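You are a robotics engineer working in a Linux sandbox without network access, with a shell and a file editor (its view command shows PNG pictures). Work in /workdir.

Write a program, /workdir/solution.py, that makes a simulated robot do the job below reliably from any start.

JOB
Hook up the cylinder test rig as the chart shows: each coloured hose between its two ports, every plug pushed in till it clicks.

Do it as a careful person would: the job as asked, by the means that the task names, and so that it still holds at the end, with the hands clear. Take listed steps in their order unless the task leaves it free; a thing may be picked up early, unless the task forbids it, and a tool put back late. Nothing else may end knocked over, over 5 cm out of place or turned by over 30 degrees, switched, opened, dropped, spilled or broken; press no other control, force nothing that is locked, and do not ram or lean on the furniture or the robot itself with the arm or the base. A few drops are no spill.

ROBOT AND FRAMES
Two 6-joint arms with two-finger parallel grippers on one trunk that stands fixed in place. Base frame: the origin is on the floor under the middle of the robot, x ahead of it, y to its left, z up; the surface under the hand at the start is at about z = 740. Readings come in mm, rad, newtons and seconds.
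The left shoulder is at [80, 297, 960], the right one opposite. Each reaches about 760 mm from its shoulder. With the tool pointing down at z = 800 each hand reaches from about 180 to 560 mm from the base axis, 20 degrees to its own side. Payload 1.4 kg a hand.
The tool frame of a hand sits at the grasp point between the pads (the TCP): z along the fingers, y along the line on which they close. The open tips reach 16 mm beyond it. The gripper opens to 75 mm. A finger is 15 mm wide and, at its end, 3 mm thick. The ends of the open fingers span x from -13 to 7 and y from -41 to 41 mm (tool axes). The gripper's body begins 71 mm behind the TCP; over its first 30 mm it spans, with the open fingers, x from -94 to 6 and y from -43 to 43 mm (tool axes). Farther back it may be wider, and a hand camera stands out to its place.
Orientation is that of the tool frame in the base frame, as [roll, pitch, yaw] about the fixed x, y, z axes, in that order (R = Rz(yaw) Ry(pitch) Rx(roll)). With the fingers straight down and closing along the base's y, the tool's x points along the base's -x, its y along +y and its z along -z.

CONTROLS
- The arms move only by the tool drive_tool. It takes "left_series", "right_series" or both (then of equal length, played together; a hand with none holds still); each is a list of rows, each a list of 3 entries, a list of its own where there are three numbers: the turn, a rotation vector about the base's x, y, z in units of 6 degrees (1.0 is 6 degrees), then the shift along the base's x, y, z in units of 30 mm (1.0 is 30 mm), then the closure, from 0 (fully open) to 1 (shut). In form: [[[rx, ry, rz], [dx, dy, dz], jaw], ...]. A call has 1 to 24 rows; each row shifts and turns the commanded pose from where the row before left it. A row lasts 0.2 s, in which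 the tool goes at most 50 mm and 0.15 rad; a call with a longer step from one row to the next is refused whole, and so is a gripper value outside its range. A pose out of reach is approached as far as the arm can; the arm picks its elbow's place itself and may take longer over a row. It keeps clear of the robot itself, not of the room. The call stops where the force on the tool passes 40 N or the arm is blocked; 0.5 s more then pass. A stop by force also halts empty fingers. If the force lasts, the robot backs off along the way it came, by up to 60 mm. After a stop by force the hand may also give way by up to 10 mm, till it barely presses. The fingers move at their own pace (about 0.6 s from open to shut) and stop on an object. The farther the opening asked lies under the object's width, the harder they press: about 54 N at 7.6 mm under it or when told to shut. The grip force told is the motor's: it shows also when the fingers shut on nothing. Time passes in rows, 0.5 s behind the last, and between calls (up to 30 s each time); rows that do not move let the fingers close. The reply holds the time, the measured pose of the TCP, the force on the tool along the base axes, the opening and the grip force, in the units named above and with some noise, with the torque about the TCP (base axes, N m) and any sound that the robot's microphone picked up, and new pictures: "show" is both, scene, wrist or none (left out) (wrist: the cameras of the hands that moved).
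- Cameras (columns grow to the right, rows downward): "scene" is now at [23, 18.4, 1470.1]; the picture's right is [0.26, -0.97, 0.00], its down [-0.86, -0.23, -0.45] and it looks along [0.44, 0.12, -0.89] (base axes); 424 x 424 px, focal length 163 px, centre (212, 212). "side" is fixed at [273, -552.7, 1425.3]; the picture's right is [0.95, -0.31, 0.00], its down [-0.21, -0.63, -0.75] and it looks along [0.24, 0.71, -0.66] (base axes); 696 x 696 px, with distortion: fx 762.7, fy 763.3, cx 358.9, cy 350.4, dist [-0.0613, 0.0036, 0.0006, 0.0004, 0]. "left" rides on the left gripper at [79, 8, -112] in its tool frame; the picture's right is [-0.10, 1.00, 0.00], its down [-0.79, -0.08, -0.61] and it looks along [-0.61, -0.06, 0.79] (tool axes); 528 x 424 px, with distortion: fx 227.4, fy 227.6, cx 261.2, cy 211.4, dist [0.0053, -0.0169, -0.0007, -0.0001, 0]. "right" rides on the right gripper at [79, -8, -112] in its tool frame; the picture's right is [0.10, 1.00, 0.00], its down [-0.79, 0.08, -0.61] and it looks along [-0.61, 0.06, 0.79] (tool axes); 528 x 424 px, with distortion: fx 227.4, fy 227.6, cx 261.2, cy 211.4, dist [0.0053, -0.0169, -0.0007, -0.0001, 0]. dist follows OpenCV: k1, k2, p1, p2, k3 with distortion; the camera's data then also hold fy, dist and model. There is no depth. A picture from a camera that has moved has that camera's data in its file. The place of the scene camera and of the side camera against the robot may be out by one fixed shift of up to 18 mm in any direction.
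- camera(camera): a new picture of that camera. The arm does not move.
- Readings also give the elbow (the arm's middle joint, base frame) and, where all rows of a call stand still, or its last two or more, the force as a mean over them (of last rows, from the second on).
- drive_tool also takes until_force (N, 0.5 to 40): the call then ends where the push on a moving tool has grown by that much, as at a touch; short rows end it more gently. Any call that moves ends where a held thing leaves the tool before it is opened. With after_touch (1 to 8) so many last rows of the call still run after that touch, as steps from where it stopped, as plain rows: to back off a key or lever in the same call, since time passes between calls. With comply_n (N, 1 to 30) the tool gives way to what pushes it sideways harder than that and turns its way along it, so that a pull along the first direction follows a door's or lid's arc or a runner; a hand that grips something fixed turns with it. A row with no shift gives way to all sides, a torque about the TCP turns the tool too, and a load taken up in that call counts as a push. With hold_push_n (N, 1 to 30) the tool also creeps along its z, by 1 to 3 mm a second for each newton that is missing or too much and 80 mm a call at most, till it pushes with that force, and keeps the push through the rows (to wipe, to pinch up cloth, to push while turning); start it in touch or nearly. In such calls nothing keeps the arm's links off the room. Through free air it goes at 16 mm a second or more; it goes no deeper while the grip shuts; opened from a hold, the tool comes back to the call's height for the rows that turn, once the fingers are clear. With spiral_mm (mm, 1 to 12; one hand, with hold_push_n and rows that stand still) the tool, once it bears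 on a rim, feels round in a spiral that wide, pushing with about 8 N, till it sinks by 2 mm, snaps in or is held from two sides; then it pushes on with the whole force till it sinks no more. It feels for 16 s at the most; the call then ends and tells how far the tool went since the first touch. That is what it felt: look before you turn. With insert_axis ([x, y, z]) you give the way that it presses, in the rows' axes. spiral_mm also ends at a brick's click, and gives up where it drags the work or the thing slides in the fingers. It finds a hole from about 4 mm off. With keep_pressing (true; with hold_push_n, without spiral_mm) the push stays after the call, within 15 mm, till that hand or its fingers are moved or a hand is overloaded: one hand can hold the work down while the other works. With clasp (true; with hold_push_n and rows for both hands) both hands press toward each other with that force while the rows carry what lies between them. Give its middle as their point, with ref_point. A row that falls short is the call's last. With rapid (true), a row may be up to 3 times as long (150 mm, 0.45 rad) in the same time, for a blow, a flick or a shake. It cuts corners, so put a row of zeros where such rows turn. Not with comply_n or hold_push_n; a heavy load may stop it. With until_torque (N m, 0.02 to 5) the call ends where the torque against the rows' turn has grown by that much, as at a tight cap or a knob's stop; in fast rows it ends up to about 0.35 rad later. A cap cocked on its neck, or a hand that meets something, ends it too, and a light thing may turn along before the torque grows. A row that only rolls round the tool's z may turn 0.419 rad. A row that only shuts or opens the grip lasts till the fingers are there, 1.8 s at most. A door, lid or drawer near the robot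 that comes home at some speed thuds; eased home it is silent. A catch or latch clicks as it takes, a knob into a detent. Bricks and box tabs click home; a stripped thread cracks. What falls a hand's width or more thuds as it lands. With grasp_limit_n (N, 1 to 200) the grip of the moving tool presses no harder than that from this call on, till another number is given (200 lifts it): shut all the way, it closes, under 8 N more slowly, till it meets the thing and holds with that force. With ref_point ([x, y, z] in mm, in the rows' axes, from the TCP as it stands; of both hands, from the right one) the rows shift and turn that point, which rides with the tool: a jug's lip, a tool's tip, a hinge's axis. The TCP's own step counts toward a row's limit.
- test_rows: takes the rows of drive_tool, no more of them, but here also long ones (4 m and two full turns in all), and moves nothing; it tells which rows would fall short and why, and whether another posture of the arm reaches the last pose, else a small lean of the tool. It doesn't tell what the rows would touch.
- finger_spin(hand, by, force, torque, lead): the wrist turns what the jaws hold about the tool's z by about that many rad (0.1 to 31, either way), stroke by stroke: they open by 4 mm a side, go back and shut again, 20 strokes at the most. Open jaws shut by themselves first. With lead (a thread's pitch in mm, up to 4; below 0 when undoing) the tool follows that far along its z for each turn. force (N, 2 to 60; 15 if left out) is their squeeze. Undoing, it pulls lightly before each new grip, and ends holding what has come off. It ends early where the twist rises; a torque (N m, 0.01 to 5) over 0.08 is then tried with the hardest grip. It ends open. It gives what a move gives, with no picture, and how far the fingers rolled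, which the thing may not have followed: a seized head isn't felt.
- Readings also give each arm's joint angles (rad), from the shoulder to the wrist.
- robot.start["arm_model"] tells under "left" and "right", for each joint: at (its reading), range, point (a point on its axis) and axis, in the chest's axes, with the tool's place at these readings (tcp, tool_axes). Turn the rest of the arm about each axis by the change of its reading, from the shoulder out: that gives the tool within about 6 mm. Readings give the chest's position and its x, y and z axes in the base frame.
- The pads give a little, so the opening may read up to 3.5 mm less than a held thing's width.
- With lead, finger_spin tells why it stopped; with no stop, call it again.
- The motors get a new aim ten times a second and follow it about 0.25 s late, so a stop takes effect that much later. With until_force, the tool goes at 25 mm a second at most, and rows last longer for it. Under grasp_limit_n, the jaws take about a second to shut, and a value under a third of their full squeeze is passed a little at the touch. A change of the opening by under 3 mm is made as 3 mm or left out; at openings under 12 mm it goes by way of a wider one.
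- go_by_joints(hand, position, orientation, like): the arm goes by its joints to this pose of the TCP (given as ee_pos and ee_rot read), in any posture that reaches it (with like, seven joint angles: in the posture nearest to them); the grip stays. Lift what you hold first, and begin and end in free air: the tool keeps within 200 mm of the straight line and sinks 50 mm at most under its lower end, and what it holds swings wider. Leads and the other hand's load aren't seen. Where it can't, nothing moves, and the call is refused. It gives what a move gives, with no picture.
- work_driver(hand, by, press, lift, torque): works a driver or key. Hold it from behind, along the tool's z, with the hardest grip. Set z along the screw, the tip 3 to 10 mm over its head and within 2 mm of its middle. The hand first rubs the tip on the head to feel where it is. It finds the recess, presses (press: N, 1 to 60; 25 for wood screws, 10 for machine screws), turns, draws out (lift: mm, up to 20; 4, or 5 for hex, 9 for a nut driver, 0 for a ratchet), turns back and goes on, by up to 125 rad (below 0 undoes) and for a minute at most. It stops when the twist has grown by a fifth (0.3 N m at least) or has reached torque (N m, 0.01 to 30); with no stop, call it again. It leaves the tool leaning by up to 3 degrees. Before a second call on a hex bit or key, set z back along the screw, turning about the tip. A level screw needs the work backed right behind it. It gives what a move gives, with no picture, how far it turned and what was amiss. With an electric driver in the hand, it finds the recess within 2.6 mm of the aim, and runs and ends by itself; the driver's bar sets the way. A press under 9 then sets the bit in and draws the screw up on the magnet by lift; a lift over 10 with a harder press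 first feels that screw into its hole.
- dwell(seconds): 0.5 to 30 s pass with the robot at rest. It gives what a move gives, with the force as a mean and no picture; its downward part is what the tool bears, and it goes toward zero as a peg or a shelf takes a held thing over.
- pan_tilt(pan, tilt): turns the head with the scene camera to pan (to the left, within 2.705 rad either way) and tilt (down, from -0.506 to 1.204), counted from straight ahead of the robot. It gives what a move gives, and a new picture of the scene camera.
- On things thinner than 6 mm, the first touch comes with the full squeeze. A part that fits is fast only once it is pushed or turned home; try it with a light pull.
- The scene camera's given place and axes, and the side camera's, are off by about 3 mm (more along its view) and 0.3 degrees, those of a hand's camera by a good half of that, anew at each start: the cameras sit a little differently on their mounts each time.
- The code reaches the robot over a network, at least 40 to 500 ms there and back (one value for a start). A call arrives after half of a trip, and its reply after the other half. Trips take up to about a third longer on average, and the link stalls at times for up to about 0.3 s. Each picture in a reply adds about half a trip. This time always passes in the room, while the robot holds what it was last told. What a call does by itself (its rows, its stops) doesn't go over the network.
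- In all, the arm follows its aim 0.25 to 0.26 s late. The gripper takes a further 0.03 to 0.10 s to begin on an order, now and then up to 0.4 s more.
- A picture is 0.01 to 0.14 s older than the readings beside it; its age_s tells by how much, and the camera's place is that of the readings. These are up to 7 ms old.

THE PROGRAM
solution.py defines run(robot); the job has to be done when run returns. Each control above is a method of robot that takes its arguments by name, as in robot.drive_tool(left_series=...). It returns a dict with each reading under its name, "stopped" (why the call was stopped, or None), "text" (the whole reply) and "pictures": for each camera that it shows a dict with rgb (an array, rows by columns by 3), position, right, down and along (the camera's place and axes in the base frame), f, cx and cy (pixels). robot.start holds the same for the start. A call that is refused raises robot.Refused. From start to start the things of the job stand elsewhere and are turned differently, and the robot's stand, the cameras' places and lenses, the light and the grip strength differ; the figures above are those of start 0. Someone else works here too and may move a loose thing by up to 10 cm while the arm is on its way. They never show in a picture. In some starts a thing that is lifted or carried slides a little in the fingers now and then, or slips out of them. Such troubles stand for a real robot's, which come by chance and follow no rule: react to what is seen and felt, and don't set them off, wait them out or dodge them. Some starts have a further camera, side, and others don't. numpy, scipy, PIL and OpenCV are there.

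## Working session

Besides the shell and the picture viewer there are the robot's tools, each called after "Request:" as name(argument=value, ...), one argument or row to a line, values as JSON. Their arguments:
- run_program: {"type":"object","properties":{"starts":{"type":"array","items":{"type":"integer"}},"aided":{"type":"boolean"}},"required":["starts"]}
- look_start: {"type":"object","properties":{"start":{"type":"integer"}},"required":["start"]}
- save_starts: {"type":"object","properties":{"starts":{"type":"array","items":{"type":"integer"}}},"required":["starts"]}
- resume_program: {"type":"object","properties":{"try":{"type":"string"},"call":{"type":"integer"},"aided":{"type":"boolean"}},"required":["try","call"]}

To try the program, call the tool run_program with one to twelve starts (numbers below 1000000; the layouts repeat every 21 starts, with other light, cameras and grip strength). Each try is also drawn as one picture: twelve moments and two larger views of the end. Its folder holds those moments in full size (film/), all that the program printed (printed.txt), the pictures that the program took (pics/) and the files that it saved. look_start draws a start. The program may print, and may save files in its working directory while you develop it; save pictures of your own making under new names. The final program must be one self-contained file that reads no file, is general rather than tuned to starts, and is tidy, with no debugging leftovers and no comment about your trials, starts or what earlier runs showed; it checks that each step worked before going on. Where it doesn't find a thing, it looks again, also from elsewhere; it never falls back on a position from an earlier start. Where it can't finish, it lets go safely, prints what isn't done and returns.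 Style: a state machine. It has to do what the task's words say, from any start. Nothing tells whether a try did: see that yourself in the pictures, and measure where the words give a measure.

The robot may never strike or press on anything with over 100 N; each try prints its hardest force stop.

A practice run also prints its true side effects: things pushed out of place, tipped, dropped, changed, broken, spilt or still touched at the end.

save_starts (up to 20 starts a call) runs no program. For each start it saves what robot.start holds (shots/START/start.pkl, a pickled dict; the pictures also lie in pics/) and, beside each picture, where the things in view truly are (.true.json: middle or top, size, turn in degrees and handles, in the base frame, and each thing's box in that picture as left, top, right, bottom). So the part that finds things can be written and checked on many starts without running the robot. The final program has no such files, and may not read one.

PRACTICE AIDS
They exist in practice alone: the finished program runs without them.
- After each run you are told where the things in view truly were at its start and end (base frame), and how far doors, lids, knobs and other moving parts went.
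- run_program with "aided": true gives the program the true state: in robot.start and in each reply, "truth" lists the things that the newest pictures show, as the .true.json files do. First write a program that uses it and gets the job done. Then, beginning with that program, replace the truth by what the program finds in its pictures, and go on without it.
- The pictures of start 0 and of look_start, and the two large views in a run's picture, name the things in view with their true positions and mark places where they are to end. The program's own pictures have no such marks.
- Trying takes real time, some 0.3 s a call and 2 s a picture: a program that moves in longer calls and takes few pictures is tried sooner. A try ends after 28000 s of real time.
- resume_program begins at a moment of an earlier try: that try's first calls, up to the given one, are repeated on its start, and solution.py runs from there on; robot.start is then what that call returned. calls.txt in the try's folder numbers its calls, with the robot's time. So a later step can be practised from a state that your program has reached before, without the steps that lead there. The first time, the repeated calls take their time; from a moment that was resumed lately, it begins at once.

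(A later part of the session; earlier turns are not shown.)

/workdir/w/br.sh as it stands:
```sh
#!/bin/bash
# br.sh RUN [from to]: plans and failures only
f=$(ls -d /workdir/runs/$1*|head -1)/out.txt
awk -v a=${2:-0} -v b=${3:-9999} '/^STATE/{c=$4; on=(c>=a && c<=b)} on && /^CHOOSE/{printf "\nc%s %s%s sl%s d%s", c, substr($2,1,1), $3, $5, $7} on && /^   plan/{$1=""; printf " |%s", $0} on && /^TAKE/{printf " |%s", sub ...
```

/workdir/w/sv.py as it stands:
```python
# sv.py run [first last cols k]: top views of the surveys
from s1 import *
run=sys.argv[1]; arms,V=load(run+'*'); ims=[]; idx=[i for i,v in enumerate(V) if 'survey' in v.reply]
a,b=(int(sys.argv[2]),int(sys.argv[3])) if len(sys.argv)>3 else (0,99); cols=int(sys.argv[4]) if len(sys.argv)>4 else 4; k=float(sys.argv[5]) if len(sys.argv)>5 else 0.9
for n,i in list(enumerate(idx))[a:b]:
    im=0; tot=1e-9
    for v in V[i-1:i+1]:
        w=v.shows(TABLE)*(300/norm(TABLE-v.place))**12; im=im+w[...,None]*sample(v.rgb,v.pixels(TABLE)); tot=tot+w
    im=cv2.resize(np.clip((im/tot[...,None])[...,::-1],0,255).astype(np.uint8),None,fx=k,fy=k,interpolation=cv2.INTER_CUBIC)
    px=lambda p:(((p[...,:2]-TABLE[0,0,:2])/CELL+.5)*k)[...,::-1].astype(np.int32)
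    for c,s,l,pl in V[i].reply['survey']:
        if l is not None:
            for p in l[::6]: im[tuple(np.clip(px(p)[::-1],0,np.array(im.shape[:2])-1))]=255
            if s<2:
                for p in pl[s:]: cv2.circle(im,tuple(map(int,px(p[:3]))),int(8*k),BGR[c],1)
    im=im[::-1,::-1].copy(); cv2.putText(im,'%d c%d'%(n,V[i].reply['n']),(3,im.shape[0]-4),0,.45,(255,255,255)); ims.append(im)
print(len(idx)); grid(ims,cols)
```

Request:
run_program(
  starts=[133,154,175,130,134,146,135,139,140,144,145,137],
)

```text
start 133: the program ran to its end; ended at 810 s after 463 calls; force stops 0; side effects: none; picture: runs/027_start133/film.png
truly, at the start (base frame, mm): red air hose middle [472.0, 47.0, 744.0]; red hose plug middle [473.0, 203.0, 747.0], turned 0.0 degrees; red hose plug middle [472.0, -109.0, 747.0], turned 2.0 degrees; yellow air hose middle [383.0, -64.0, 744.0]; yellow hose plug middle [427.0, 86.0, 747.0], turned -17.0 degrees; yellow hose plug middle [339.0, -214.0, 747.0], turned 163.0 degrees; green air hose middle [257.0, 12.0, 744.0]; green hose plug middle [283.0, 166.0, 747.0], turned 168.0 degrees; green hose plug middle [231.0, -142.0, 747.0], turned -9.0 degrees; blue air hose middle [338.0, -61.0, 744.0]; blue hose plug middle [375.0, 157.0, 747.0], turned -10.0 degrees; blue hose plug middle [300.0, -279.0, 747.0], turned -10.0 degrees; teal mailer right front ear middle [251.0, 470.0, 741.0], turned to -0.0 degrees (shut 90.0, open 0.0); teal mailer right outer wall middle [333.0, 465.0, 741.0], turned to -0.0 degrees (shut 90.0, open 0.0); teal mailer right wall top middle [333.0, 435.0, 741.0], turned to 0.0 degrees (shut 90.0, open 0.0); teal mailer right inner wall middle [333.0, 406.0, 741.0], turned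 to 0.0 degrees (shut 90.0, open 0.0)
truly, at the end (base frame, mm): red air hose middle [385.0, 225.0, 773.0]; red hose plug middle [469.0, 260.0, 782.0], turned -102.0 degrees; red hose plug middle [469.0, 180.0, 782.0], turned 23.0 degrees; yellow air hose middle [385.0, 91.0, 774.0]; yellow hose plug middle [469.0, 125.0, 782.0], turned -94.0 degrees; yellow hose plug middle [469.0, 45.0, 782.0], turned 86.0 degrees; green air hose middle [385.0, -86.0, 774.0]; green hose plug middle [469.0, -51.0, 782.0], turned 91.0 degrees; green hose plug middle [469.0, -131.0, 782.0], turned 89.0 degrees; blue air hose middle [366.0, -111.0, 763.0]; blue hose plug middle [469.0, -3.0, 782.0], turned -109.0 degrees; blue hose plug middle [469.0, -231.0, 782.0], turned -85.0 degrees; teal mailer right front ear middle [251.0, 470.0, 741.0], turned to -0.0 degrees (shut 90.0, open 0.0); flanged inner race middle [348.0, -450.0, 758.0], turned -90.0 degrees; teal mailer right outer wall middle [333.0, 465.0, 741.0], turned to -0.0 degrees (shut 90.0, open 0.0); teal mailer front wall middle [250.0, 585.0, 741.0], turned to 0.0 degrees (shut 90.0, open 0.0)
truly, parts that move: teal mailer right front ear turns from 90 (shut) to 0 (open) degrees: -0 at the start, -0 to -0 on the way, -0 at the end; teal mailer right outer wall turns from 90 (shut) to 0 (open) degrees: -0 at the start, -0 to -0 on the way, -0 at the end; teal mailer right wall top turns from 90 (shut) to 0 (open) degrees: 0 at the start, 0 to 0 on the way, 0 at the end; teal mailer right inner wall turns from 90 (shut) to 0 (open) degrees: 0 at the start, 0 to 0 on the way, 0 at the end; teal mailer front wall turns from 90 (shut) to 0 (open) degrees: 0 at the start, 0 to 0 on the way, 0 at the end; teal mailer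 right back ear turns from 90 (shut) to 0 (open) degrees: 0 at the start, 0 to 0 on the way, 0 at the end

start 154: the program ran to its end; ended at 703 s after 416 calls; force stops 0; side effects: blue hose a on the floor; picture: runs/027_start154/film.png
truly, at the start (base frame, mm): red air hose middle [472.0, 47.0, 744.0]; red hose plug middle [473.0, 203.0, 747.0], turned 0.0 degrees; red hose plug middle [472.0, -109.0, 747.0], turned 2.0 degrees; yellow air hose middle [383.0, -64.0, 744.0]; yellow hose plug middle [427.0, 86.0, 747.0], turned -17.0 degrees; yellow hose plug middle [339.0, -214.0, 747.0], turned 163.0 degrees; green air hose middle [257.0, 12.0, 744.0]; green hose plug middle [283.0, 166.0, 747.0], turned 168.0 degrees; green hose plug middle [231.0, -142.0, 747.0], turned -9.0 degrees; blue air hose middle [338.0, -61.0, 744.0]; blue hose plug middle [375.0, 157.0, 747.0], turned -10.0 degrees; blue hose plug middle [300.0, -279.0, 747.0], turned -10.0 degrees; teal mailer right front ear middle [251.0, 470.0, 741.0], turned to -0.0 degrees (shut 90.0, open 0.0); teal mailer right outer wall middle [333.0, 465.0, 741.0], turned to -0.0 degrees (shut 90.0, open 0.0); teal mailer right wall top middle [333.0, 435.0, 741.0], turned to 0.0 degrees (shut 90.0, open 0.0); teal mailer right inner wall middle [333.0, 406.0, 741.0], turned to 0.0 degrees (shut 90.0, open 0.0)
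truly, at the end (base frame, mm): red air hose middle [385.0, 220.0, 778.0]; red hose plug middle [469.0, 260.0, 782.0], turned -90.0 degrees; red hose plug middle [469.0, 180.0, 782.0], turned -90.0 degrees; yellow air hose middle [385.0, 90.0, 773.0]; yellow hose plug middle [469.0, 125.0, 782.0], turned -95.0 degrees; yellow hose plug middle [469.0, 45.0, 781.0], turned 81.0 degrees; green air hose middle [385.0, -86.0, 773.0]; green hose plug middle [469.0, -51.0, 782.0], turned 92.0 degrees; green hose plug middle [469.0, -131.0, 782.0], turned 89.0 degrees; blue air hose middle [214.0, 267.0, 15.0]; blue hose plug middle [78.0, 394.0, 8.0], turned 89.0 degrees; flanged inner race middle [348.0, -450.0, 758.0], turned -90.0 degrees; teal mailer right front ear middle [251.0, 470.0, 741.0], turned to -0.0 degrees (shut 90.0, open 0.0); teal mailer right outer wall middle [333.0, 465.0, 741.0], turned to -0.0 degrees (shut 90.0, open 0.0); teal mailer middle [333.0, 585.0, 741.0], turned -90.0 degrees; teal mailer front wall middle [250.0, 585.0, 741.0], turned to 0.0 degrees (shut 90.0, open 0.0)
truly, parts that move: teal mailer right front ear turns from 90 (shut) to 0 (open) degrees: -0 at the start, -0 to -0 on the way, -0 at the end; teal mailer right outer wall turns from 90 (shut) to 0 (open) degrees: -0 at the start, -0 to -0 on the way, -0 at the end; teal mailer right wall top turns from 90 (shut) to 0 (open) degrees: 0 at the start, 0 to 0 on the way, 0 at the end; teal mailer right inner wall turns from 90 (shut) to 0 (open) degrees: 0 at the start, 0 to 0 on the way, 0 at the end; teal mailer front wall turns from 90 (shut) to 0 (open) degrees: 0 at the start, 0 to 0 on the way, 0 at the end; teal mailer right back ear turns from 90 (shut) to 0 (open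) degrees: 0 at the start, 0 to 0 on the way, 0 at the end
Not done: the blue hose is not plugged into port 2.
Not done: the blue hose is not plugged into port A.

start 175: the program ran to its end; ended at 848 s after 451 calls; force stops 0; side effects: none; picture: runs/027_start175/film.png
truly, at the start (base frame, mm): red air hose middle [472.0, 47.0, 744.0]; red hose plug middle [473.0, 203.0, 747.0], turned 0.0 degrees; red hose plug middle [472.0, -109.0, 747.0], turned 2.0 degrees; yellow air hose middle [383.0, -64.0, 744.0]; yellow hose plug middle [427.0, 86.0, 747.0], turned -17.0 degrees; yellow hose plug middle [339.0, -214.0, 747.0], turned 163.0 degrees; green air hose middle [257.0, 12.0, 744.0]; green hose plug middle [283.0, 166.0, 747.0], turned 168.0 degrees; green hose plug middle [231.0, -142.0, 747.0], turned -9.0 degrees; blue air hose middle [338.0, -61.0, 744.0]; blue hose plug middle [375.0, 157.0, 747.0], turned -10.0 degrees; blue hose plug middle [300.0, -279.0, 747.0], turned -10.0 degrees; steel tyre middle [403.0, -370.0, 752.0], turned -90.0 degrees; flanged inner race middle [348.0, -450.0, 758.0], turned -90.0 degrees; brass cage middle [448.0, -455.0, 749.0], turned -80.0 degrees; teal mailer right inner wall middle [333.0, 406.0, 741.0], turned to 0.0 degrees (shut 90.0, open 0.0)
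truly, at the end (base frame, mm): red air hose middle [385.0, 218.0, 778.0]; red hose plug middle [469.0, 260.0, 782.0], turned -90.0 degrees; yellow air hose middle [385.0, 87.0, 774.0]; yellow hose plug middle [469.0, 125.0, 782.0], turned -104.0 degrees; yellow hose plug middle [469.0, 45.0, 782.0], turned -89.0 degrees; green air hose middle [385.0, -86.0, 773.0]; green hose plug middle [469.0, -51.0, 782.0], turned 91.0 degrees; green hose plug middle [469.0, -131.0, 782.0], turned 88.0 degrees; blue air hose middle [361.0, -114.0, 763.0]; blue hose plug middle [469.0, -3.0, 782.0], turned 91.0 degrees; blue hose plug middle [462.0, -231.0, 781.0], turned 87.0 degrees; teal mailer right front ear middle [251.0, 470.0, 741.0], turned to -0.0 degrees (shut 90.0, open 0.0); flanged inner race middle [348.0, -450.0, 758.0], turned -90.0 degrees; teal mailer right outer wall middle [333.0, 465.0, 741.0], turned to -0.0 degrees (shut 90.0, open 0.0); teal mailer middle [333.0, 585.0, 741.0], turned -90.0 degrees; teal mailer front wall middle [250.0, 585.0, 741.0], turned to 0.0 degrees (shut 90.0, open 0.0)
truly, parts that move: teal mailer right inner wall turns from 90 (shut) to 0 (open) degrees: 0 at the start, 0 to 0 on the way, 0 at the end; teal mailer right outer wall turns from 90 (shut) to 0 (open) degrees: -0 at the start, -0 to -0 on the way, -0 at the end; teal mailer right front ear turns from 90 (shut) to 0 (open) degrees: -0 at the start, -0 to -0 on the way, -0 at the end; teal mailer right wall top turns from 90 (shut) to 0 (open) degrees: 0 at the start, 0 to 0 on the way, 0 at the end; teal mailer front wall turns from 90 (shut) to 0 (open) degrees: 0 at the start, 0 to 0 on the way, 0 at the end; teal mailer right back ear turns from 90 (shut) to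 0 (open) degrees: 0 at the start, 0 to 0 on the way, 0 at the end

start 130: the program ran to its end; ended at 1539 s after 816 calls; force stops 0; side effects: none; picture: runs/027_start130/film.png
truly, at the start (base frame, mm): red air hose middle [234.0, 77.0, 744.0]; red hose plug middle [270.0, 229.0, 747.0], turned -13.0 degrees; red hose plug middle [199.0, -75.0, 747.0], turned -12.0 degrees; yellow air hose middle [415.0, 101.0, 744.0]; yellow hose plug middle [417.0, 256.0, 747.0], turned -1.0 degrees; yellow hose plug middle [413.0, -56.0, 747.0], turned 179.0 degrees; green air hose middle [266.0, -59.0, 744.0]; green hose plug middle [256.0, 97.0, 747.0], turned -179.0 degrees; green hose plug middle [276.0, -214.0, 747.0], turned 4.0 degrees; blue air hose middle [347.0, 66.0, 744.0]; blue hose plug middle [377.0, 285.0, 747.0], turned -8.0 degrees; blue hose plug middle [318.0, -153.0, 747.0], turned -8.0 degrees; teal mailer right inner wall middle [283.0, 456.0, 741.0], turned to 0.0 degrees (shut 90.0, open 0.0); steel tyre middle [353.0, -320.0, 752.0], turned -90.0 degrees; teal mailer right wall top middle [283.0, 485.0, 741.0], turned to 0.0 degrees (shut 90.0, open 0.0); teal mailer right outer wall middle [283.0, 515.0, 741.0], turned to -0.0 degrees (shut 90.0, open 0.0)
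truly, at the end (base frame, mm): red air hose middle [334.0, 278.0, 773.0]; red hose plug middle [418.0, 311.0, 782.0], turned -93.0 degrees; red hose plug middle [414.0, 230.0, 782.0], turned 88.0 degrees; yellow air hose middle [334.0, 136.0, 778.0]; yellow hose plug middle [419.0, 175.0, 782.0], turned 90.0 degrees; yellow hose plug middle [419.0, 95.0, 782.0], turned 90.0 degrees; green air hose middle [334.0, -36.0, 774.0]; green hose plug middle [419.0, -1.0, 782.0], turned 91.0 degrees; green hose plug middle [419.0, -81.0, 782.0], turned -88.0 degrees; blue air hose middle [295.0, -44.0, 755.0]; blue hose plug middle [300.0, 161.0, 748.0], turned 163.0 degrees; blue hose plug middle [419.0, -181.0, 782.0], turned 85.0 degrees; teal mailer right outer wall middle [283.0, 515.0, 741.0], turned to -0.0 degrees (shut 90.0, open 0.0); teal mailer right wall top middle [283.0, 485.0, 741.0], turned to 0.0 degrees (shut 90.0, open 0.0); teal mailer right inner wall middle [283.0, 456.0, 741.0], turned to 0.0 degrees (shut 90.0, open 0.0); teal mailer right back ear middle [365.0, 521.0, 741.0], turned to 0.0 degrees (shut 90.0, open 0.0)
truly, parts that move: teal mailer right inner wall turns from 90 (shut) to 0 (open) degrees: 0 at the start, 0 to 0 on the way, 0 at the end; teal mailer right wall top turns from 90 (shut) to 0 (open) degrees: 0 at the start, 0 to 0 on the way, 0 at the end; teal mailer right outer wall turns from 90 (shut) to 0 (open) degrees: -0 at the start, -0 to -0 on the way, -0 at the end; teal mailer right back ear turns from 90 (shut) to 0 (open) degrees: 0 at the start, 0 to 0 on the way, 0 at the end; teal mailer right front ear turns from 90 (shut) to 0 (open) degrees: -0 at the start, -0 to -0 on the way, -0 at the end
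Not done: the blue hose is not plugged into port A.

start 134: the program ran to its end; ended at 1218 s after 672 calls; force stops 0; side effects: none; picture: runs/027_start134/film.png
truly, at the start (base frame, mm): red air hose middle [232.0, 107.0, 744.0]; red hose plug middle [271.0, 258.0, 747.0], turned -15.0 degrees; red hose plug middle [194.0, -44.0, 747.0], turned -19.0 degrees; yellow air hose middle [389.0, 159.0, 746.0]; yellow hose plug middle [411.0, 314.0, 747.0], turned 172.0 degrees; yellow hose plug middle [358.0, 7.0, 748.0], turned 3.0 degrees; green air hose middle [188.0, 32.0, 744.0]; green hose plug middle [208.0, 187.0, 747.0], turned -8.0 degrees; green hose plug middle [168.0, -122.0, 747.0], turned -9.0 degrees; blue air hose middle [358.0, 117.0, 744.0]; blue hose plug middle [305.0, 332.0, 747.0], turned 13.0 degrees; blue hose plug middle [412.0, -97.0, 747.0], turned -163.0 degrees; teal mailer right inner wall middle [283.0, 456.0, 741.0], turned to 0.0 degrees (shut 90.0, open 0.0); steel tyre middle [353.0, -320.0, 752.0], turned -90.0 degrees; teal mailer right wall top middle [283.0, 485.0, 741.0], turned to 0.0 degrees (shut 90.0, open 0.0); teal mailer right outer wall middle [283.0, 515.0, 741.0], turned to -0.0 degrees (shut 90.0, open 0.0)
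truly, at the end (base frame, mm): red air hose middle [336.0, 265.0, 777.0]; red hose plug middle [418.0, 310.0, 782.0], turned 88.0 degrees; red hose plug middle [419.0, 230.0, 782.0], turned 94.0 degrees; yellow air hose middle [335.0, 128.0, 780.0]; yellow hose plug middle [419.0, 175.0, 782.0], turned 89.0 degrees; yellow hose plug middle [419.0, 95.0, 782.0], turned -90.0 degrees; green air hose middle [334.0, -40.0, 779.0]; green hose plug middle [419.0, -1.0, 782.0], turned 89.0 degrees; green hose plug middle [419.0, -81.0, 782.0], turned 91.0 degrees; blue air hose middle [315.0, -72.0, 770.0]; blue hose plug middle [419.0, 47.0, 781.0], turned -84.0 degrees; blue hose plug middle [419.0, -181.0, 782.0], turned -92.0 degrees; teal mailer right outer wall middle [283.0, 515.0, 741.0], turned to -0.0 degrees (shut 90.0, open 0.0); teal mailer right wall top middle [283.0, 485.0, 741.0], turned to 0.0 degrees (shut 90.0, open 0.0); teal mailer right back ear middle [365.0, 520.0, 741.0], turned to 0.0 degrees (shut 90.0, open 0.0); teal mailer right inner wall middle [283.0, 456.0, 741.0], turned to 0.0 degrees (shut 90.0, open 0.0)
truly, parts that move: teal mailer right inner wall turns from 90 (shut) to 0 (open) degrees: 0 at the start, 0 to 0 on the way, 0 at the end; teal mailer right wall top turns from 90 (shut) to 0 (open) degrees: 0 at the start, 0 to 0 on the way, 0 at the end; teal mailer right outer wall turns from 90 (shut) to 0 (open) degrees: -0 at the start, -0 to -0 on the way, -0 at the end; teal mailer right back ear turns from 90 (shut) to 0 (open) degrees: 0 at the start, 0 to 0 on the way, 0 at the end; teal mailer right front ear turns from 90 (shut) to 0 (open) degrees: -0 at the start, -0 to -0 on the way, -0 at the end

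start 146: the program ran to its end; ended at 1133 s after 622 calls; force stops 0; side effects: none; picture: runs/027_start146/film.png
truly, at the start (base frame, mm): red air hose middle [239.0, 44.0, 744.0]; red hose plug middle [203.0, 196.0, 747.0], turned 15.0 degrees; red hose plug middle [265.0, -109.0, 747.0], turned -171.0 degrees; yellow air hose middle [391.0, -49.0, 744.0]; yellow hose plug middle [383.0, 106.0, 747.0], turned 3.0 degrees; yellow hose plug middle [399.0, -205.0, 747.0], turned -178.0 degrees; green air hose middle [237.0, -28.0, 746.0]; green hose plug middle [230.0, 128.0, 748.0], turned 21.0 degrees; green hose plug middle [251.0, -183.0, 748.0], turned -173.0 degrees; blue air hose middle [296.0, -59.0, 744.0]; blue hose plug middle [344.0, 157.0, 747.0], turned -15.0 degrees; blue hose plug middle [248.0, -275.0, 747.0], turned -14.0 degrees; steel tyre middle [353.0, -420.0, 752.0], turned -90.0 degrees; teal mailer right inner wall middle [283.0, 356.0, 741.0], turned to 0.0 degrees (shut 90.0, open 0.0); teal mailer right wall top middle [283.0, 385.0, 741.0], turned to 0.0 degrees (shut 90.0, open 0.0); flanged inner race middle [298.0, -500.0, 758.0], turned -90.0 degrees
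truly, at the end (base frame, mm): red air hose middle [335.0, 175.0, 774.0]; red hose plug middle [419.0, 210.0, 782.0], turned -93.0 degrees; yellow air hose middle [337.0, 33.0, 775.0]; yellow hose plug middle [417.0, 75.0, 782.0], turned -91.0 degrees; yellow hose plug middle [419.0, -5.0, 782.0], turned -90.0 degrees; green air hose middle [335.0, -136.0, 774.0]; green hose plug middle [419.0, -101.0, 782.0], turned -102.0 degrees; green hose plug middle [419.0, -181.0, 782.0], turned -89.0 degrees; blue air hose middle [316.0, -162.0, 762.0]; blue hose plug middle [419.0, -53.0, 782.0], turned 96.0 degrees; blue hose plug middle [419.0, -281.0, 782.0], turned 83.0 degrees; flanged inner race middle [298.0, -500.0, 758.0], turned -90.0 degrees; teal mailer middle [283.0, 535.0, 741.0], turned -90.0 degrees; teal mailer back wall middle [366.0, 535.0, 741.0], turned to -0.0 degrees (shut 90.0, open 0.0); brass cage middle [398.0, -505.0, 749.0], turned -80.0 degrees; steel tyre middle [353.0, -420.0, 752.0], turned -90.0 degrees
truly, parts that move: teal mailer right inner wall turns from 90 (shut) to 0 (open) degrees: 0 at the start, 0 to 0 on the way, 0 at the end; teal mailer right wall top turns from 90 (shut) to 0 (open) degrees: 0 at the start, 0 to 0 on the way, 0 at the end; teal mailer back wall turns from 90 (shut) to 0 (open) degrees: -0 at the start, -0 to -0 on the way, -0 at the end; teal mailer front wall turns from 90 (shut) to 0 (open) degrees: 0 at the start, 0 to 0 on the way, 0 at the end; teal mailer right outer wall turns from 90 (shut) to 0 (open) degrees: -0 at the start, -0 to -0 on the way, -0 at the end; teal mailer right back ear turns from 90 (shut) to 0 (open) degrees: 0 at the start, 0 to 0 on the way, 0 at the end

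start 135: the program ran to its end; ended at 880 s after 424 calls; force stops 0; side effects: none; picture: runs/027_start135/film.png
truly, at the start (base frame, mm): red air hose middle [374.0, 38.0, 744.0]; red hose plug middle [359.0, 193.0, 747.0], turned 6.0 degrees; red hose plug middle [389.0, -117.0, 747.0], turned 7.0 degrees; yellow air hose middle [468.0, 59.0, 746.0]; yellow hose plug middle [476.0, 215.0, 747.0], turned 177.0 degrees; yellow hose plug middle [449.0, -96.0, 748.0], turned 8.0 degrees; green air hose middle [302.0, 15.0, 744.0]; green hose plug middle [285.0, 170.0, 747.0], turned -176.0 degrees; green hose plug middle [318.0, -140.0, 747.0], turned 6.0 degrees; blue air hose middle [462.0, -53.0, 744.0]; blue hose plug middle [410.0, 162.0, 747.0], turned 13.0 degrees; blue hose plug middle [510.0, -268.0, 747.0], turned -162.0 degrees; teal mailer right inner wall middle [383.0, 406.0, 741.0], turned to 0.0 degrees (shut 90.0, open 0.0); steel tyre middle [453.0, -370.0, 752.0], turned -90.0 degrees; teal mailer right wall top middle [383.0, 435.0, 741.0], turned to 0.0 degrees (shut 90.0, open 0.0); teal mailer right front ear middle [301.0, 470.0, 741.0], turned to -0.0 degrees (shut 90.0, open 0.0)
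truly, at the end (base frame, mm): red air hose middle [435.0, 226.0, 774.0]; red hose plug middle [519.0, 261.0, 782.0], turned 106.0 degrees; red hose plug middle [519.0, 180.0, 782.0], turned 84.0 degrees; yellow air hose middle [435.0, 89.0, 774.0]; yellow hose plug middle [519.0, 125.0, 782.0], turned 92.0 degrees; yellow hose plug middle [519.0, 45.0, 782.0], turned 88.0 degrees; green air hose middle [434.0, -86.0, 774.0]; green hose plug middle [519.0, -51.0, 782.0], turned 93.0 degrees; green hose plug middle [519.0, -131.0, 782.0], turned 90.0 degrees; blue air hose middle [416.0, -111.0, 762.0]; blue hose plug middle [519.0, -3.0, 781.0], turned -98.0 degrees; blue hose plug middle [519.0, -231.0, 782.0], turned -84.0 degrees; teal mailer right front ear middle [301.0, 470.0, 741.0], turned to -0.0 degrees (shut 90.0, open 0.0); teal mailer front wall middle [300.0, 585.0, 741.0], turned to 0.0 degrees (shut 90.0, open 0.0); flanged inner race middle [398.0, -450.0, 758.0], turned -90.0 degrees; teal mailer right outer wall middle [383.0, 465.0, 741.0], turned to -0.0 degrees (shut 90.0, open 0.0)
truly, parts that move: teal mailer right inner wall turns from 90 (shut) to 0 (open) degrees: 0 at the start, 0 to 0 on the way, 0 at the end; teal mailer right wall top turns from 90 (shut) to 0 (open) degrees: 0 at the start, 0 to 0 on the way, 0 at the end; teal mailer right front ear turns from 90 (shut) to 0 (open) degrees: -0 at the start, -0 to -0 on the way, -0 at the end; teal mailer front wall turns from 90 (shut) to 0 (open) degrees: 0 at the start, 0 to 0 on the way, 0 at the end; teal mailer right outer wall turns from 90 (shut) to 0 (open) degrees: -0 at the start, -0 to -0 on the way, -0 at the end; teal mailer right back ear turns from 90 (shut) to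 0 (open) degrees: 0 at the start, 0 to 0 on the way, 0 at the end; teal mailer right lid wing turns from 90 (shut) to 0 (open) degrees: 0 at the start, 0 to 0 on the way, 0 at the end

start 139: the program ran to its end; ended at 1956 s after 1111 calls; force stops 0; side effects: none; picture: runs/027_start139/film.png
truly, at the start (base frame, mm): red air hose middle [314.0, 106.0, 744.0]; red hose plug middle [278.0, 258.0, 747.0], turned 13.0 degrees; red hose plug middle [349.0, -45.0, 747.0], turned 15.0 degrees; yellow air hose middle [454.0, 21.0, 744.0]; yellow hose plug middle [470.0, 176.0, 747.0], turned -6.0 degrees; yellow hose plug middle [438.0, -134.0, 747.0], turned 173.0 degrees; green air hose middle [242.0, 98.0, 744.0]; green hose plug middle [234.0, 254.0, 747.0], turned -179.0 degrees; green hose plug middle [250.0, -58.0, 747.0], turned 3.0 degrees; blue air hose middle [349.0, 81.0, 744.0]; blue hose plug middle [324.0, 301.0, 747.0], turned 6.0 degrees; blue hose plug middle [373.0, -138.0, 747.0], turned 6.0 degrees; steel tyre middle [403.0, -320.0, 752.0], turned -90.0 degrees; teal mailer right inner wall middle [333.0, 456.0, 741.0], turned to 0.0 degrees (shut 90.0, open 0.0); teal mailer right wall top middle [333.0, 485.0, 741.0], turned to 0.0 degrees (shut 90.0, open 0.0); flanged inner race middle [348.0, -400.0, 758.0], turned -90.0 degrees
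truly, at the end (base frame, mm): red air hose middle [357.0, 242.0, 768.0]; red hose plug middle [468.0, 309.0, 782.0], turned -87.0 degrees; red hose plug middle [353.0, 109.0, 749.0], turned 143.0 degrees; yellow air hose middle [386.0, 132.0, 768.0]; yellow hose plug middle [469.0, 175.0, 782.0], turned 89.0 degrees; yellow hose plug middle [469.0, 95.0, 782.0], turned 91.0 degrees; green air hose middle [385.0, -35.0, 774.0]; green hose plug middle [469.0, -1.0, 782.0], turned 92.0 degrees; green hose plug middle [469.0, -81.0, 782.0], turned 86.0 degrees; blue air hose middle [366.0, -62.0, 763.0]; blue hose plug middle [469.0, 47.0, 782.0], turned 98.0 degrees; blue hose plug middle [469.0, -181.0, 782.0], turned -79.0 degrees; flanged inner race middle [348.0, -400.0, 758.0], turned -90.0 degrees; roller block middle [373.0, -650.0, 746.0], turned -90.0 degrees; brass cage middle [448.0, -405.0, 749.0], turned -80.0 degrees; teal mailer right inner wall middle [333.0, 456.0, 741.0], turned to 0.0 degrees (shut 90.0, open 0.0)
truly, parts that move: teal mailer right inner wall turns from 90 (shut) to 0 (open) degrees: 0 at the start, 0 to 0 on the way, 0 at the end; teal mailer right wall top turns from 90 (shut) to 0 (open) degrees: 0 at the start, 0 to 0 on the way, 0 at the end; teal mailer right outer wall turns from 90 (shut) to 0 (open) degrees: -0 at the start, -0 to -0 on the way, -0 at the end; teal mailer right front ear turns from 90 (shut) to 0 (open) degrees: -0 at the start, -0 to -0 on the way, -0 at the end; teal mailer right back ear turns from 90 (shut) to 0 (open) degrees: 0 at the start, 0 to 0 on the way, 0 at the end

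start 140: the program ran to its end; ended at 787 s after 428 calls; force stops 0; side effects: none; picture: runs/027_start140/film.png
truly, at the start (base frame, mm): red air hose middle [326.0, 204.0, 744.0]; red hose plug middle [333.0, 360.0, 747.0], turned -2.0 degrees; red hose plug middle [320.0, 48.0, 747.0], turned -1.0 degrees; yellow air hose middle [448.0, 197.0, 744.0]; yellow hose plug middle [420.0, 351.0, 747.0], turned -171.0 degrees; yellow hose plug middle [475.0, 44.0, 747.0], turned 9.0 degrees; green air hose middle [273.0, 113.0, 744.0]; green hose plug middle [220.0, 260.0, 747.0], turned -162.0 degrees; green hose plug middle [326.0, -34.0, 747.0], turned 20.0 degrees; blue air hose middle [466.0, 14.0, 746.0]; blue hose plug middle [462.0, 235.0, 748.0], turned 19.0 degrees; blue hose plug middle [479.0, -207.0, 747.0], turned -175.0 degrees; teal mailer right inner wall middle [333.0, 506.0, 741.0], turned to 0.0 degrees (shut 90.0, open 0.0); steel tyre middle [403.0, -270.0, 752.0], turned -90.0 degrees; teal mailer right wall top middle [333.0, 535.0, 741.0], turned to 0.0 degrees (shut 90.0, open 0.0); teal mailer right outer wall middle [333.0, 565.0, 741.0], turned to -0.0 degrees (shut 90.0, open 0.0)
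truly, at the end (base frame, mm): red air hose middle [385.0, 325.0, 774.0]; red hose plug middle [469.0, 360.0, 782.0], turned -98.0 degrees; red hose plug middle [469.0, 280.0, 782.0], turned 89.0 degrees; yellow air hose middle [385.0, 186.0, 777.0]; yellow hose plug middle [469.0, 225.0, 782.0], turned -90.0 degrees; yellow hose plug middle [469.0, 145.0, 782.0], turned -90.0 degrees; green air hose middle [385.0, 14.0, 773.0]; green hose plug middle [469.0, 49.0, 782.0], turned 92.0 degrees; green hose plug middle [469.0, -31.0, 782.0], turned 88.0 degrees; blue air hose middle [366.0, -14.0, 764.0]; blue hose plug middle [469.0, 97.0, 781.0], turned -90.0 degrees; blue hose plug middle [469.0, -131.0, 782.0], turned -90.0 degrees; teal mailer right inner wall middle [333.0, 506.0, 741.0], turned to 0.0 degrees (shut 90.0, open 0.0); teal mailer right wall top middle [333.0, 535.0, 741.0], turned to 0.0 degrees (shut 90.0, open 0.0); teal mailer right outer wall middle [333.0, 565.0, 741.0], turned to -0.0 degrees (shut 90.0, open 0.0); teal mailer right front ear middle [251.0, 570.0, 741.0], turned to -0.0 degrees (shut 90.0, open 0.0)
truly, parts that move: teal mailer right inner wall turns from 90 (shut) to 0 (open) degrees: 0 at the start, 0 to 0 on the way, 0 at the end; teal mailer right wall top turns from 90 (shut) to 0 (open) degrees: 0 at the start, 0 to 0 on the way, 0 at the end; teal mailer right outer wall turns from 90 (shut) to 0 (open) degrees: -0 at the start, -0 to -0 on the way, -0 at the end; teal mailer right front ear turns from 90 (shut) to 0 (open) degrees: -0 at the start, -0 to -0 on the way, -0 at the end; teal mailer right back ear turns from 90 (shut) to 0 (open) degrees: 0 at the start, 0 to 0 on the way, 0 at the end

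start 144: the program ran to its end; ended at 1234 s after 607 calls; force stops 0; side effects: none; picture: runs/027_start144/film.png
truly, at the start (base frame, mm): red air hose middle [321.0, 144.0, 744.0]; red hose plug middle [264.0, 289.0, 747.0], turned -159.0 degrees; red hose plug middle [381.0, 0.0, 747.0], turned 21.0 degrees; yellow air hose middle [489.0, 104.0, 744.0]; yellow hose plug middle [500.0, 259.0, 747.0], turned -5.0 degrees; yellow hose plug middle [477.0, -52.0, 747.0], turned 175.0 degrees; green air hose middle [317.0, 7.0, 745.0]; green hose plug middle [342.0, 161.0, 748.0], turned 115.0 degrees; green hose plug middle [294.0, -148.0, 747.0], turned -7.0 degrees; blue air hose middle [481.0, 222.0, 744.0]; blue hose plug middle [538.0, 436.0, 747.0], turned -15.0 degrees; blue hose plug middle [424.0, 8.0, 747.0], turned -15.0 degrees; steel tyre middle [453.0, -270.0, 752.0], turned -90.0 degrees; flanged inner race middle [398.0, -350.0, 758.0], turned -90.0 degrees; teal mailer right inner wall middle [383.0, 506.0, 741.0], turned to 0.0 degrees (shut 90.0, open 0.0)
truly, at the end (base frame, mm): red air hose middle [435.0, 325.0, 773.0]; red hose plug middle [519.0, 360.0, 782.0], turned 105.0 degrees; red hose plug middle [519.0, 280.0, 782.0], turned 80.0 degrees; yellow air hose middle [435.0, 188.0, 773.0]; yellow hose plug middle [519.0, 225.0, 782.0], turned -102.0 degrees; yellow hose plug middle [519.0, 145.0, 782.0], turned 62.0 degrees; green air hose middle [435.0, 14.0, 773.0]; green hose plug middle [519.0, 49.0, 782.0], turned 113.0 degrees; green hose plug middle [519.0, -31.0, 782.0], turned -81.0 degrees; blue air hose middle [415.0, -22.0, 770.0]; blue hose plug middle [519.0, 97.0, 781.0], turned 69.0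 degrees; blue hose plug middle [519.0, -131.0, 782.0], turned 96.0 degrees; teal mailer right front ear middle [301.0, 570.0, 741.0], turned to -0.0 degrees (shut 90.0, open 0.0); teal mailer right inner wall middle [383.0, 506.0, 741.0], turned to 0.0 degrees (shut 90.0, open 0.0); teal mailer right wall top middle [383.0, 535.0, 741.0], turned to 0.0 degrees (shut 90.0, open 0.0); teal mailer right outer wall middle [383.0, 565.0, 741.0], turned to -0.0 degrees (shut 90.0, open 0.0)
truly, parts that move: teal mailer right inner wall turns from 90 (shut) to 0 (open) degrees: 0 at the start, 0 to 0 on the way, 0 at the end; teal mailer right wall top turns from 90 (shut) to 0 (open) degrees: 0 at the start, 0 to 0 on the way, 0 at the end; teal mailer right front ear turns from 90 (shut) to 0 (open) degrees: -0 at the start, -0 to -0 on the way, -0 at the end; teal mailer right outer wall turns from 90 (shut) to 0 (open) degrees: -0 at the start, -0 to -0 on the way, -0 at the end; teal mailer right back ear turns from 90 (shut) to 0 (open) degrees: 0 at the start, 0 to 0 on the way, 0 at the end; teal mailer right lid wing turns from 90 (shut) to 0 (open) degrees: 0 at the start, 0 to 0 on the way, 0 at the end

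start 145: the program ran to its end; ended at 900 s after 476 calls; force stops 0; side effects: none; picture: runs/027_start145/film.png
truly, at the start (base frame, mm): red air hose middle [339.0, -59.0, 744.0]; red hose plug middle [329.0, 97.0, 747.0], turned 4.0 degrees; red hose plug middle [351.0, -215.0, 747.0], turned 6.0 degrees; yellow air hose middle [453.0, -74.0, 747.0]; yellow hose plug middle [453.0, 82.0, 748.0], turned 4.0 degrees; yellow hose plug middle [455.0, -230.0, 748.0], turned 177.0 degrees; green air hose middle [308.0, -181.0, 744.0]; green hose plug middle [274.0, -28.0, 747.0], turned -170.0 degrees; green hose plug middle [341.0, -333.0, 747.0], turned 12.0 degrees; blue air hose middle [446.0, -15.0, 744.0]; blue hose plug middle [420.0, 204.0, 747.0], turned -7.0 degrees; blue hose plug middle [475.0, -233.0, 747.0], turned -4.0 degrees; steel tyre middle [403.0, -420.0, 752.0], turned -90.0 degrees; teal mailer right inner wall middle [333.0, 356.0, 741.0], turned to 0.0 degrees (shut 90.0, open 0.0); flanged inner race middle [348.0, -500.0, 758.0], turned -90.0 degrees; teal mailer right wall top middle [333.0, 385.0, 741.0], turned to 0.0 degrees (shut 90.0, open 0.0)
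truly, at the end (base frame, mm): red air hose middle [385.0, 175.0, 773.0]; red hose plug middle [469.0, 210.0, 782.0], turned 113.0 degrees; red hose plug middle [469.0, 130.0, 782.0], turned 83.0 degrees; yellow air hose middle [385.0, 30.0, 780.0]; yellow hose plug middle [469.0, 75.0, 782.0], turned -88.0 degrees; yellow hose plug middle [469.0, -5.0, 782.0], turned -94.0 degrees; green air hose middle [385.0, -135.0, 773.0]; green hose plug middle [469.0, -101.0, 782.0], turned 95.0 degrees; green hose plug middle [469.0, -181.0, 782.0], turned -58.0 degrees; blue air hose middle [366.0, -162.0, 763.0]; blue hose plug middle [469.0, -53.0, 782.0], turned -103.0 degrees; blue hose plug middle [469.0, -281.0, 782.0], turned -89.0 degrees; flanged inner race middle [348.0, -500.0, 758.0], turned -90.0 degrees; teal mailer front wall middle [250.0, 535.0, 741.0], turned to 0.0 degrees (shut 90.0, open 0.0); teal mailer middle [333.0, 535.0, 741.0], turned -90.0 degrees; teal mailer right front ear middle [251.0, 420.0, 741.0], turned to -0.0 degrees (shut 90.0, open 0.0)
truly, parts that move: teal mailer right inner wall turns from 90 (shut) to 0 (open) degrees: 0 at the start, 0 to 0 on the way, 0 at the end; teal mailer right wall top turns from 90 (shut) to 0 (open) degrees: 0 at the start, 0 to 0 on the way, 0 at the end; teal mailer front wall turns from 90 (shut) to 0 (open) degrees: 0 at the start, 0 to 0 on the way, 0 at the end; teal mailer right front ear turns from 90 (shut) to 0 (open) degrees: -0 at the start, -0 to -0 on the way, -0 at the end; teal mailer right outer wall turns from 90 (shut) to 0 (open) degrees: -0 at the start, -0 to -0 on the way, -0 at the end; teal mailer right back ear turns from 90 (shut) to 0 (open) degrees: 0 at the start, 0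 to 0 on the way, 0 at the end

start 137: the program ran to its end; ended at 1122 s after 546 calls; force stops 0; side effects: none; picture: runs/027_start137/film.png
truly, at the start (base frame, mm): red air hose middle [289.0, 59.0, 744.0]; red hose plug middle [224.0, 201.0, 747.0], turned -156.0 degrees; red hose plug middle [356.0, -82.0, 749.0], turned -14.0 degrees; yellow air hose middle [380.0, -29.0, 746.0]; yellow hose plug middle [423.0, 121.0, 748.0], turned 2.0 degrees; yellow hose plug middle [339.0, -180.0, 747.0], turned 164.0 degrees; green air hose middle [301.0, 41.0, 746.0]; green hose plug middle [351.0, 189.0, 748.0], turned -23.0 degrees; green hose plug middle [254.0, -108.0, 748.0], turned 161.0 degrees; blue air hose middle [400.0, 89.0, 744.0]; blue hose plug middle [340.0, 302.0, 747.0], turned 14.0 degrees; blue hose plug middle [460.0, -123.0, 747.0], turned -162.0 degrees; steel tyre middle [403.0, -370.0, 752.0], turned -90.0 degrees; teal mailer right inner wall middle [333.0, 406.0, 741.0], turned to 0.0 degrees (shut 90.0, open 0.0); teal mailer right wall top middle [333.0, 435.0, 741.0], turned to 0.0 degrees (shut 90.0, open 0.0); teal mailer right outer wall middle [333.0, 465.0, 741.0], turned to -0.0 degrees (shut 90.0, open 0.0)
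truly, at the end (base frame, mm): red air hose middle [385.0, 225.0, 774.0]; red hose plug middle [469.0, 260.0, 782.0], turned 93.0 degrees; red hose plug middle [469.0, 180.0, 782.0], turned 87.0 degrees; yellow air hose middle [385.0, 90.0, 774.0]; yellow hose plug middle [469.0, 125.0, 782.0], turned -92.0 degrees; yellow hose plug middle [469.0, 45.0, 782.0], turned -88.0 degrees; green air hose middle [385.0, -86.0, 774.0]; green hose plug middle [469.0, -51.0, 782.0], turned 93.0 degrees; green hose plug middle [469.0, -131.0, 782.0], turned 89.0 degrees; blue air hose middle [366.0, -113.0, 763.0]; blue hose plug middle [469.0, -3.0, 782.0], turned 94.0 degrees; blue hose plug middle [469.0, -231.0, 782.0], turned 83.0 degrees; teal mailer right outer wall middle [333.0, 465.0, 741.0], turned to -0.0 degrees (shut 90.0, open 0.0); teal mailer right front ear middle [251.0, 470.0, 741.0], turned to -0.0 degrees (shut 90.0, open 0.0); teal mailer middle [333.0, 585.0, 741.0], turned -90.0 degrees; flanged inner race middle [348.0, -450.0, 758.0], turned -90.0 degrees
truly, parts that move: teal mailer right inner wall turns from 90 (shut) to 0 (open) degrees: 0 at the start, 0 to 0 on the way, 0 at the end; teal mailer right wall top turns from 90 (shut) to 0 (open) degrees: 0 at the start, 0 to 0 on the way, 0 at the end; teal mailer right outer wall turns from 90 (shut) to 0 (open) degrees: -0 at the start, -0 to -0 on the way, -0 at the end; teal mailer right front ear turns from 90 (shut) to 0 (open) degrees: -0 at the start, -0 to -0 on the way, -0 at the end; teal mailer front wall turns from 90 (shut) to 0 (open) degrees: 0 at the start, 0 to 0 on the way, 0 at the end; teal mailer right back ear turns from 90 (shut) to 0 (open) degrees: 0 at the start, 0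 to 0 on the way, 0 at the end
```

```bash
cd /workdir/runs; for s in 133 154 175 130 134 146 135 139 140 144 145 137; do echo "$s: snaps $(grep -c 'heard: snap' 027_start$s/out.txt) drags $(grep -c 'STATE drag' 027_start$s/out.txt) fails $(grep -c FAILED 027_start$s/out.txt) | $(grep '   gap' 027_start$s/out.txt | awk '{printf "%s %s q%s d%s; ", $2,$3,$(NF-0)=="False"?"":"", $(NF-1)}')"; done; grep "   gap" 027_start175/out.txt 027_start130/out.txt | cut -c14-170; grep -B19 "   gap 2" 027_start175/out.txt | cut -c1-130 | tail -21
```

```text
133: snaps 8 drags 6 fails 0 | 
154: snaps 6 drags 3 fails 12 | 
175: snaps 7 drags 5 fails 1 | 2 0.3 q d12.5; 
130: snaps 6 drags 27 fails 12 | IN 2.7 q d13.8; 
134: snaps 8 drags 10 fails 3 | 2 6.8 q d13.7; A 3.5 q d13.8; IN 9.4 q d5.1; 
146: snaps 8 drags 11 fails 1 | OUT 6.2 q d9.2; P 9.6 q d11.3; AIR 4.4 q d7.2; 
135: snaps 8 drags 4 fails 0 | 
139: snaps 7 drags 39 fails 8 | 
140: snaps 8 drags 5 fails 0 | IN 7.3 q d9.4; 
144: snaps 8 drags 12 fails 3 | 2 17.4 q d5.2; 2 5.7 q d16.3; A 8.9 q d9.8; 
145: snaps 8 drags 6 fails 1 | OUT 8.8 q d10.0; 
137: snaps 8 drags 11 fails 1 | 
out.txt:   gap 2 0.3 [1.9 0.1] q 0.34 all [0.3 3.4 0.6 3.3 1.2 3.4] drift [0.2 1.4 0.1] depth 12.5 False
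out.txt:   gap IN 2.7 [ 0.5 -0.1] q 0.56 all [2.7 5.6 3.2 5.5 3.4 5.3] drift [-0.7  0.7  0.3] depth 13.8 False
   steer [-0.9  0.  -0.4] was [0.  0.2 1.6] F [-1.   0.8  1.5]
   steer [-0.5 -0.1 -0. ] was [-2.9 -0.   0.3] F [-2.4  0.   1.4]
   steer [-0.   0.3  0.4] was [-2.5 -0.2  0.7] F [-3.3  0.1  0.7]
   aim tip [ 4.   0.5 -1.1] [ 1.   0.  -0.4]
   press 5 depth 3.4 tip [ 5.3 -0.1 -0. ] [-0.9 32.7  0.2] F [-6.4  0.1 -0. ] rel [0. 0.]
   press 10 depth 4.2 tip [ 6.1 -0.6  0.6] [-0.5 33.   0. ] F [-6.4  1.   0.8] rel [ 0. -0.]
   press 14 depth 3.4 tip [ 7.4 -0.5  1.3] [-0.6 33.1  0. ] F [-13.2  -0.1  -0.3] rel [0.5 0.4]
   press 15.5 depth 3.8 tip [ 7.6 -0.5  1.1] [ 1.8 33.1 -0.3] F [-12.6   1.3   5.2] rel [0.5 0.2]
   press 17.0 depth 3.3 tip [8.5 0.8 2. ] [ 0.6 31.1 -0.1] F [-17.4  -2.4  -1. ] rel [1.1 2.8]
   press 18.5 depth 4.9 tip [8.7 0.1 2. ] [-1.9 33.1 -0.6] F [-12.6   0.5   4. ] rel [-0.1  2.3]
   press 20.0 depth 3.9 tip [ 8.7 -0.6  2.4] [-0.7 35.7 -0.4] F [-15.9   2.1   4.8] rel [0.2 4.3]
   press 21.5 depth 3.3 tip [10.  -0.1  3.3] [ 1.5 34.2  0.2] F [-22.2  -0.7  -2.6] rel [1.2 6.7]
   press 23.0 depth 7.9 tip [13.9  0.5  5.9] [ 0.2 32.4 -0. ] F [-20.   -1.8  -5. ] rel [0.9 5.3]
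   press 24.5 depth 12.2 tip [16.7 -0.3  5.2] [-2.2 34.2 -0.2] F [-15.1   0.6  -0.7] rel [0.  2.8]
   press 26.0 depth 10.8 tip [17.7 -0.9  5.1] [-1.  36.  -0.4] F [-22.9   2.1  11. ] rel [0.3 2.5]
  SHORT stopped in row 4 (right hand): the arm was blocked; the commanded pose is now the measured one []
   press 27.5 depth 5.3 tip [14.   0.9  2.4] [ 1.2 33.3  0.6] F [-29.   -0.1  -1.5] rel [1.4 8. ]
   press 0 depth 12.6 tip [11.5  2.6  2.2] [ 0.6 34.4  0.6] F [ 3.7  0.8 -3. ] rel [0. 0.]
  view #45 right ports 0 edges 152 innov [0.5 3.1 0.5] [-0.2  0.2 -0.6]
   gap 2 0.3 [1.9 0.1] q 0.34 all [0.3 3.4 0.6 3.3 1.2 3.4] drift [0.2 1.4 0.1] depth 12.5 False
```

```bash
cd /workdir/w; ./br.sh 027_start154 | cut -c1-150 | head -14; grep "^   blue" ../runs/027_start154/out.txt | head -9 | cut -c1-120; python3 sv.py 027_start154 0 8 4 0.75
```

```text
c26 g0 sl58 d348 | move green [-256 -134 -99] [[-73 -185 -67]] cost -87 |r yaw81 r0
c45 g0 sl54 d281 | move red [-24 87 -89] [[-55 215 -83]] cost -33 |l yaw-89 r14
c70 g0 sl54 d280 | plug green [-73 -183 -68] cost 0 |r yaw-69 r0
c106 g1 sl32 d289 | plug green [-266 26 125] cost 4 |r yaw126 r7
c141 y0 sl70 d359 | plug yellow [-62 85 74] cost 14 |l yaw67 r-7
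c179 y1 sl62 d252 | move yellow [-143 28 -95] [[-173 48 -123]] cost -62 |l yaw-95 r0
c200 y1 sl30 d288 | plug yellow [-271 -16 -131] cost 4 |l yaw-131 r-7 !! the blue hose is not found !! the blue hose is not found !! the blue hose is 
c330 r0 sl90 d239 | plug red [-66 328 94] cost -42 |l yaw94 r7
c374 r1 sl32 d287 | plug red [-266 112 -128] cost 2 |l yaw-128 r0
   blue 0 489 [-187.7 -273.8  -99.7] [-114.8  157.8   78.2]
   blue 0 489 [-187.7 -273.7  -99.9] [-114.7  158.    76.9]
   blue 0 492 [-187.5 -274.   -99.7] [-115.   158.    78.6]
   blue 0 489 [-186.9 -273.5  -99.6] [-115.   157.6   80.1]
   blue 0 489 [-187.2 -273.5  -99.6] [-114.9  158.    78.5]
   blue 0 489 [-187.4 -273.9  -99.8] [-115.   157.6   81.1]
   blue 0
   blue 0
   blue 0
22
```

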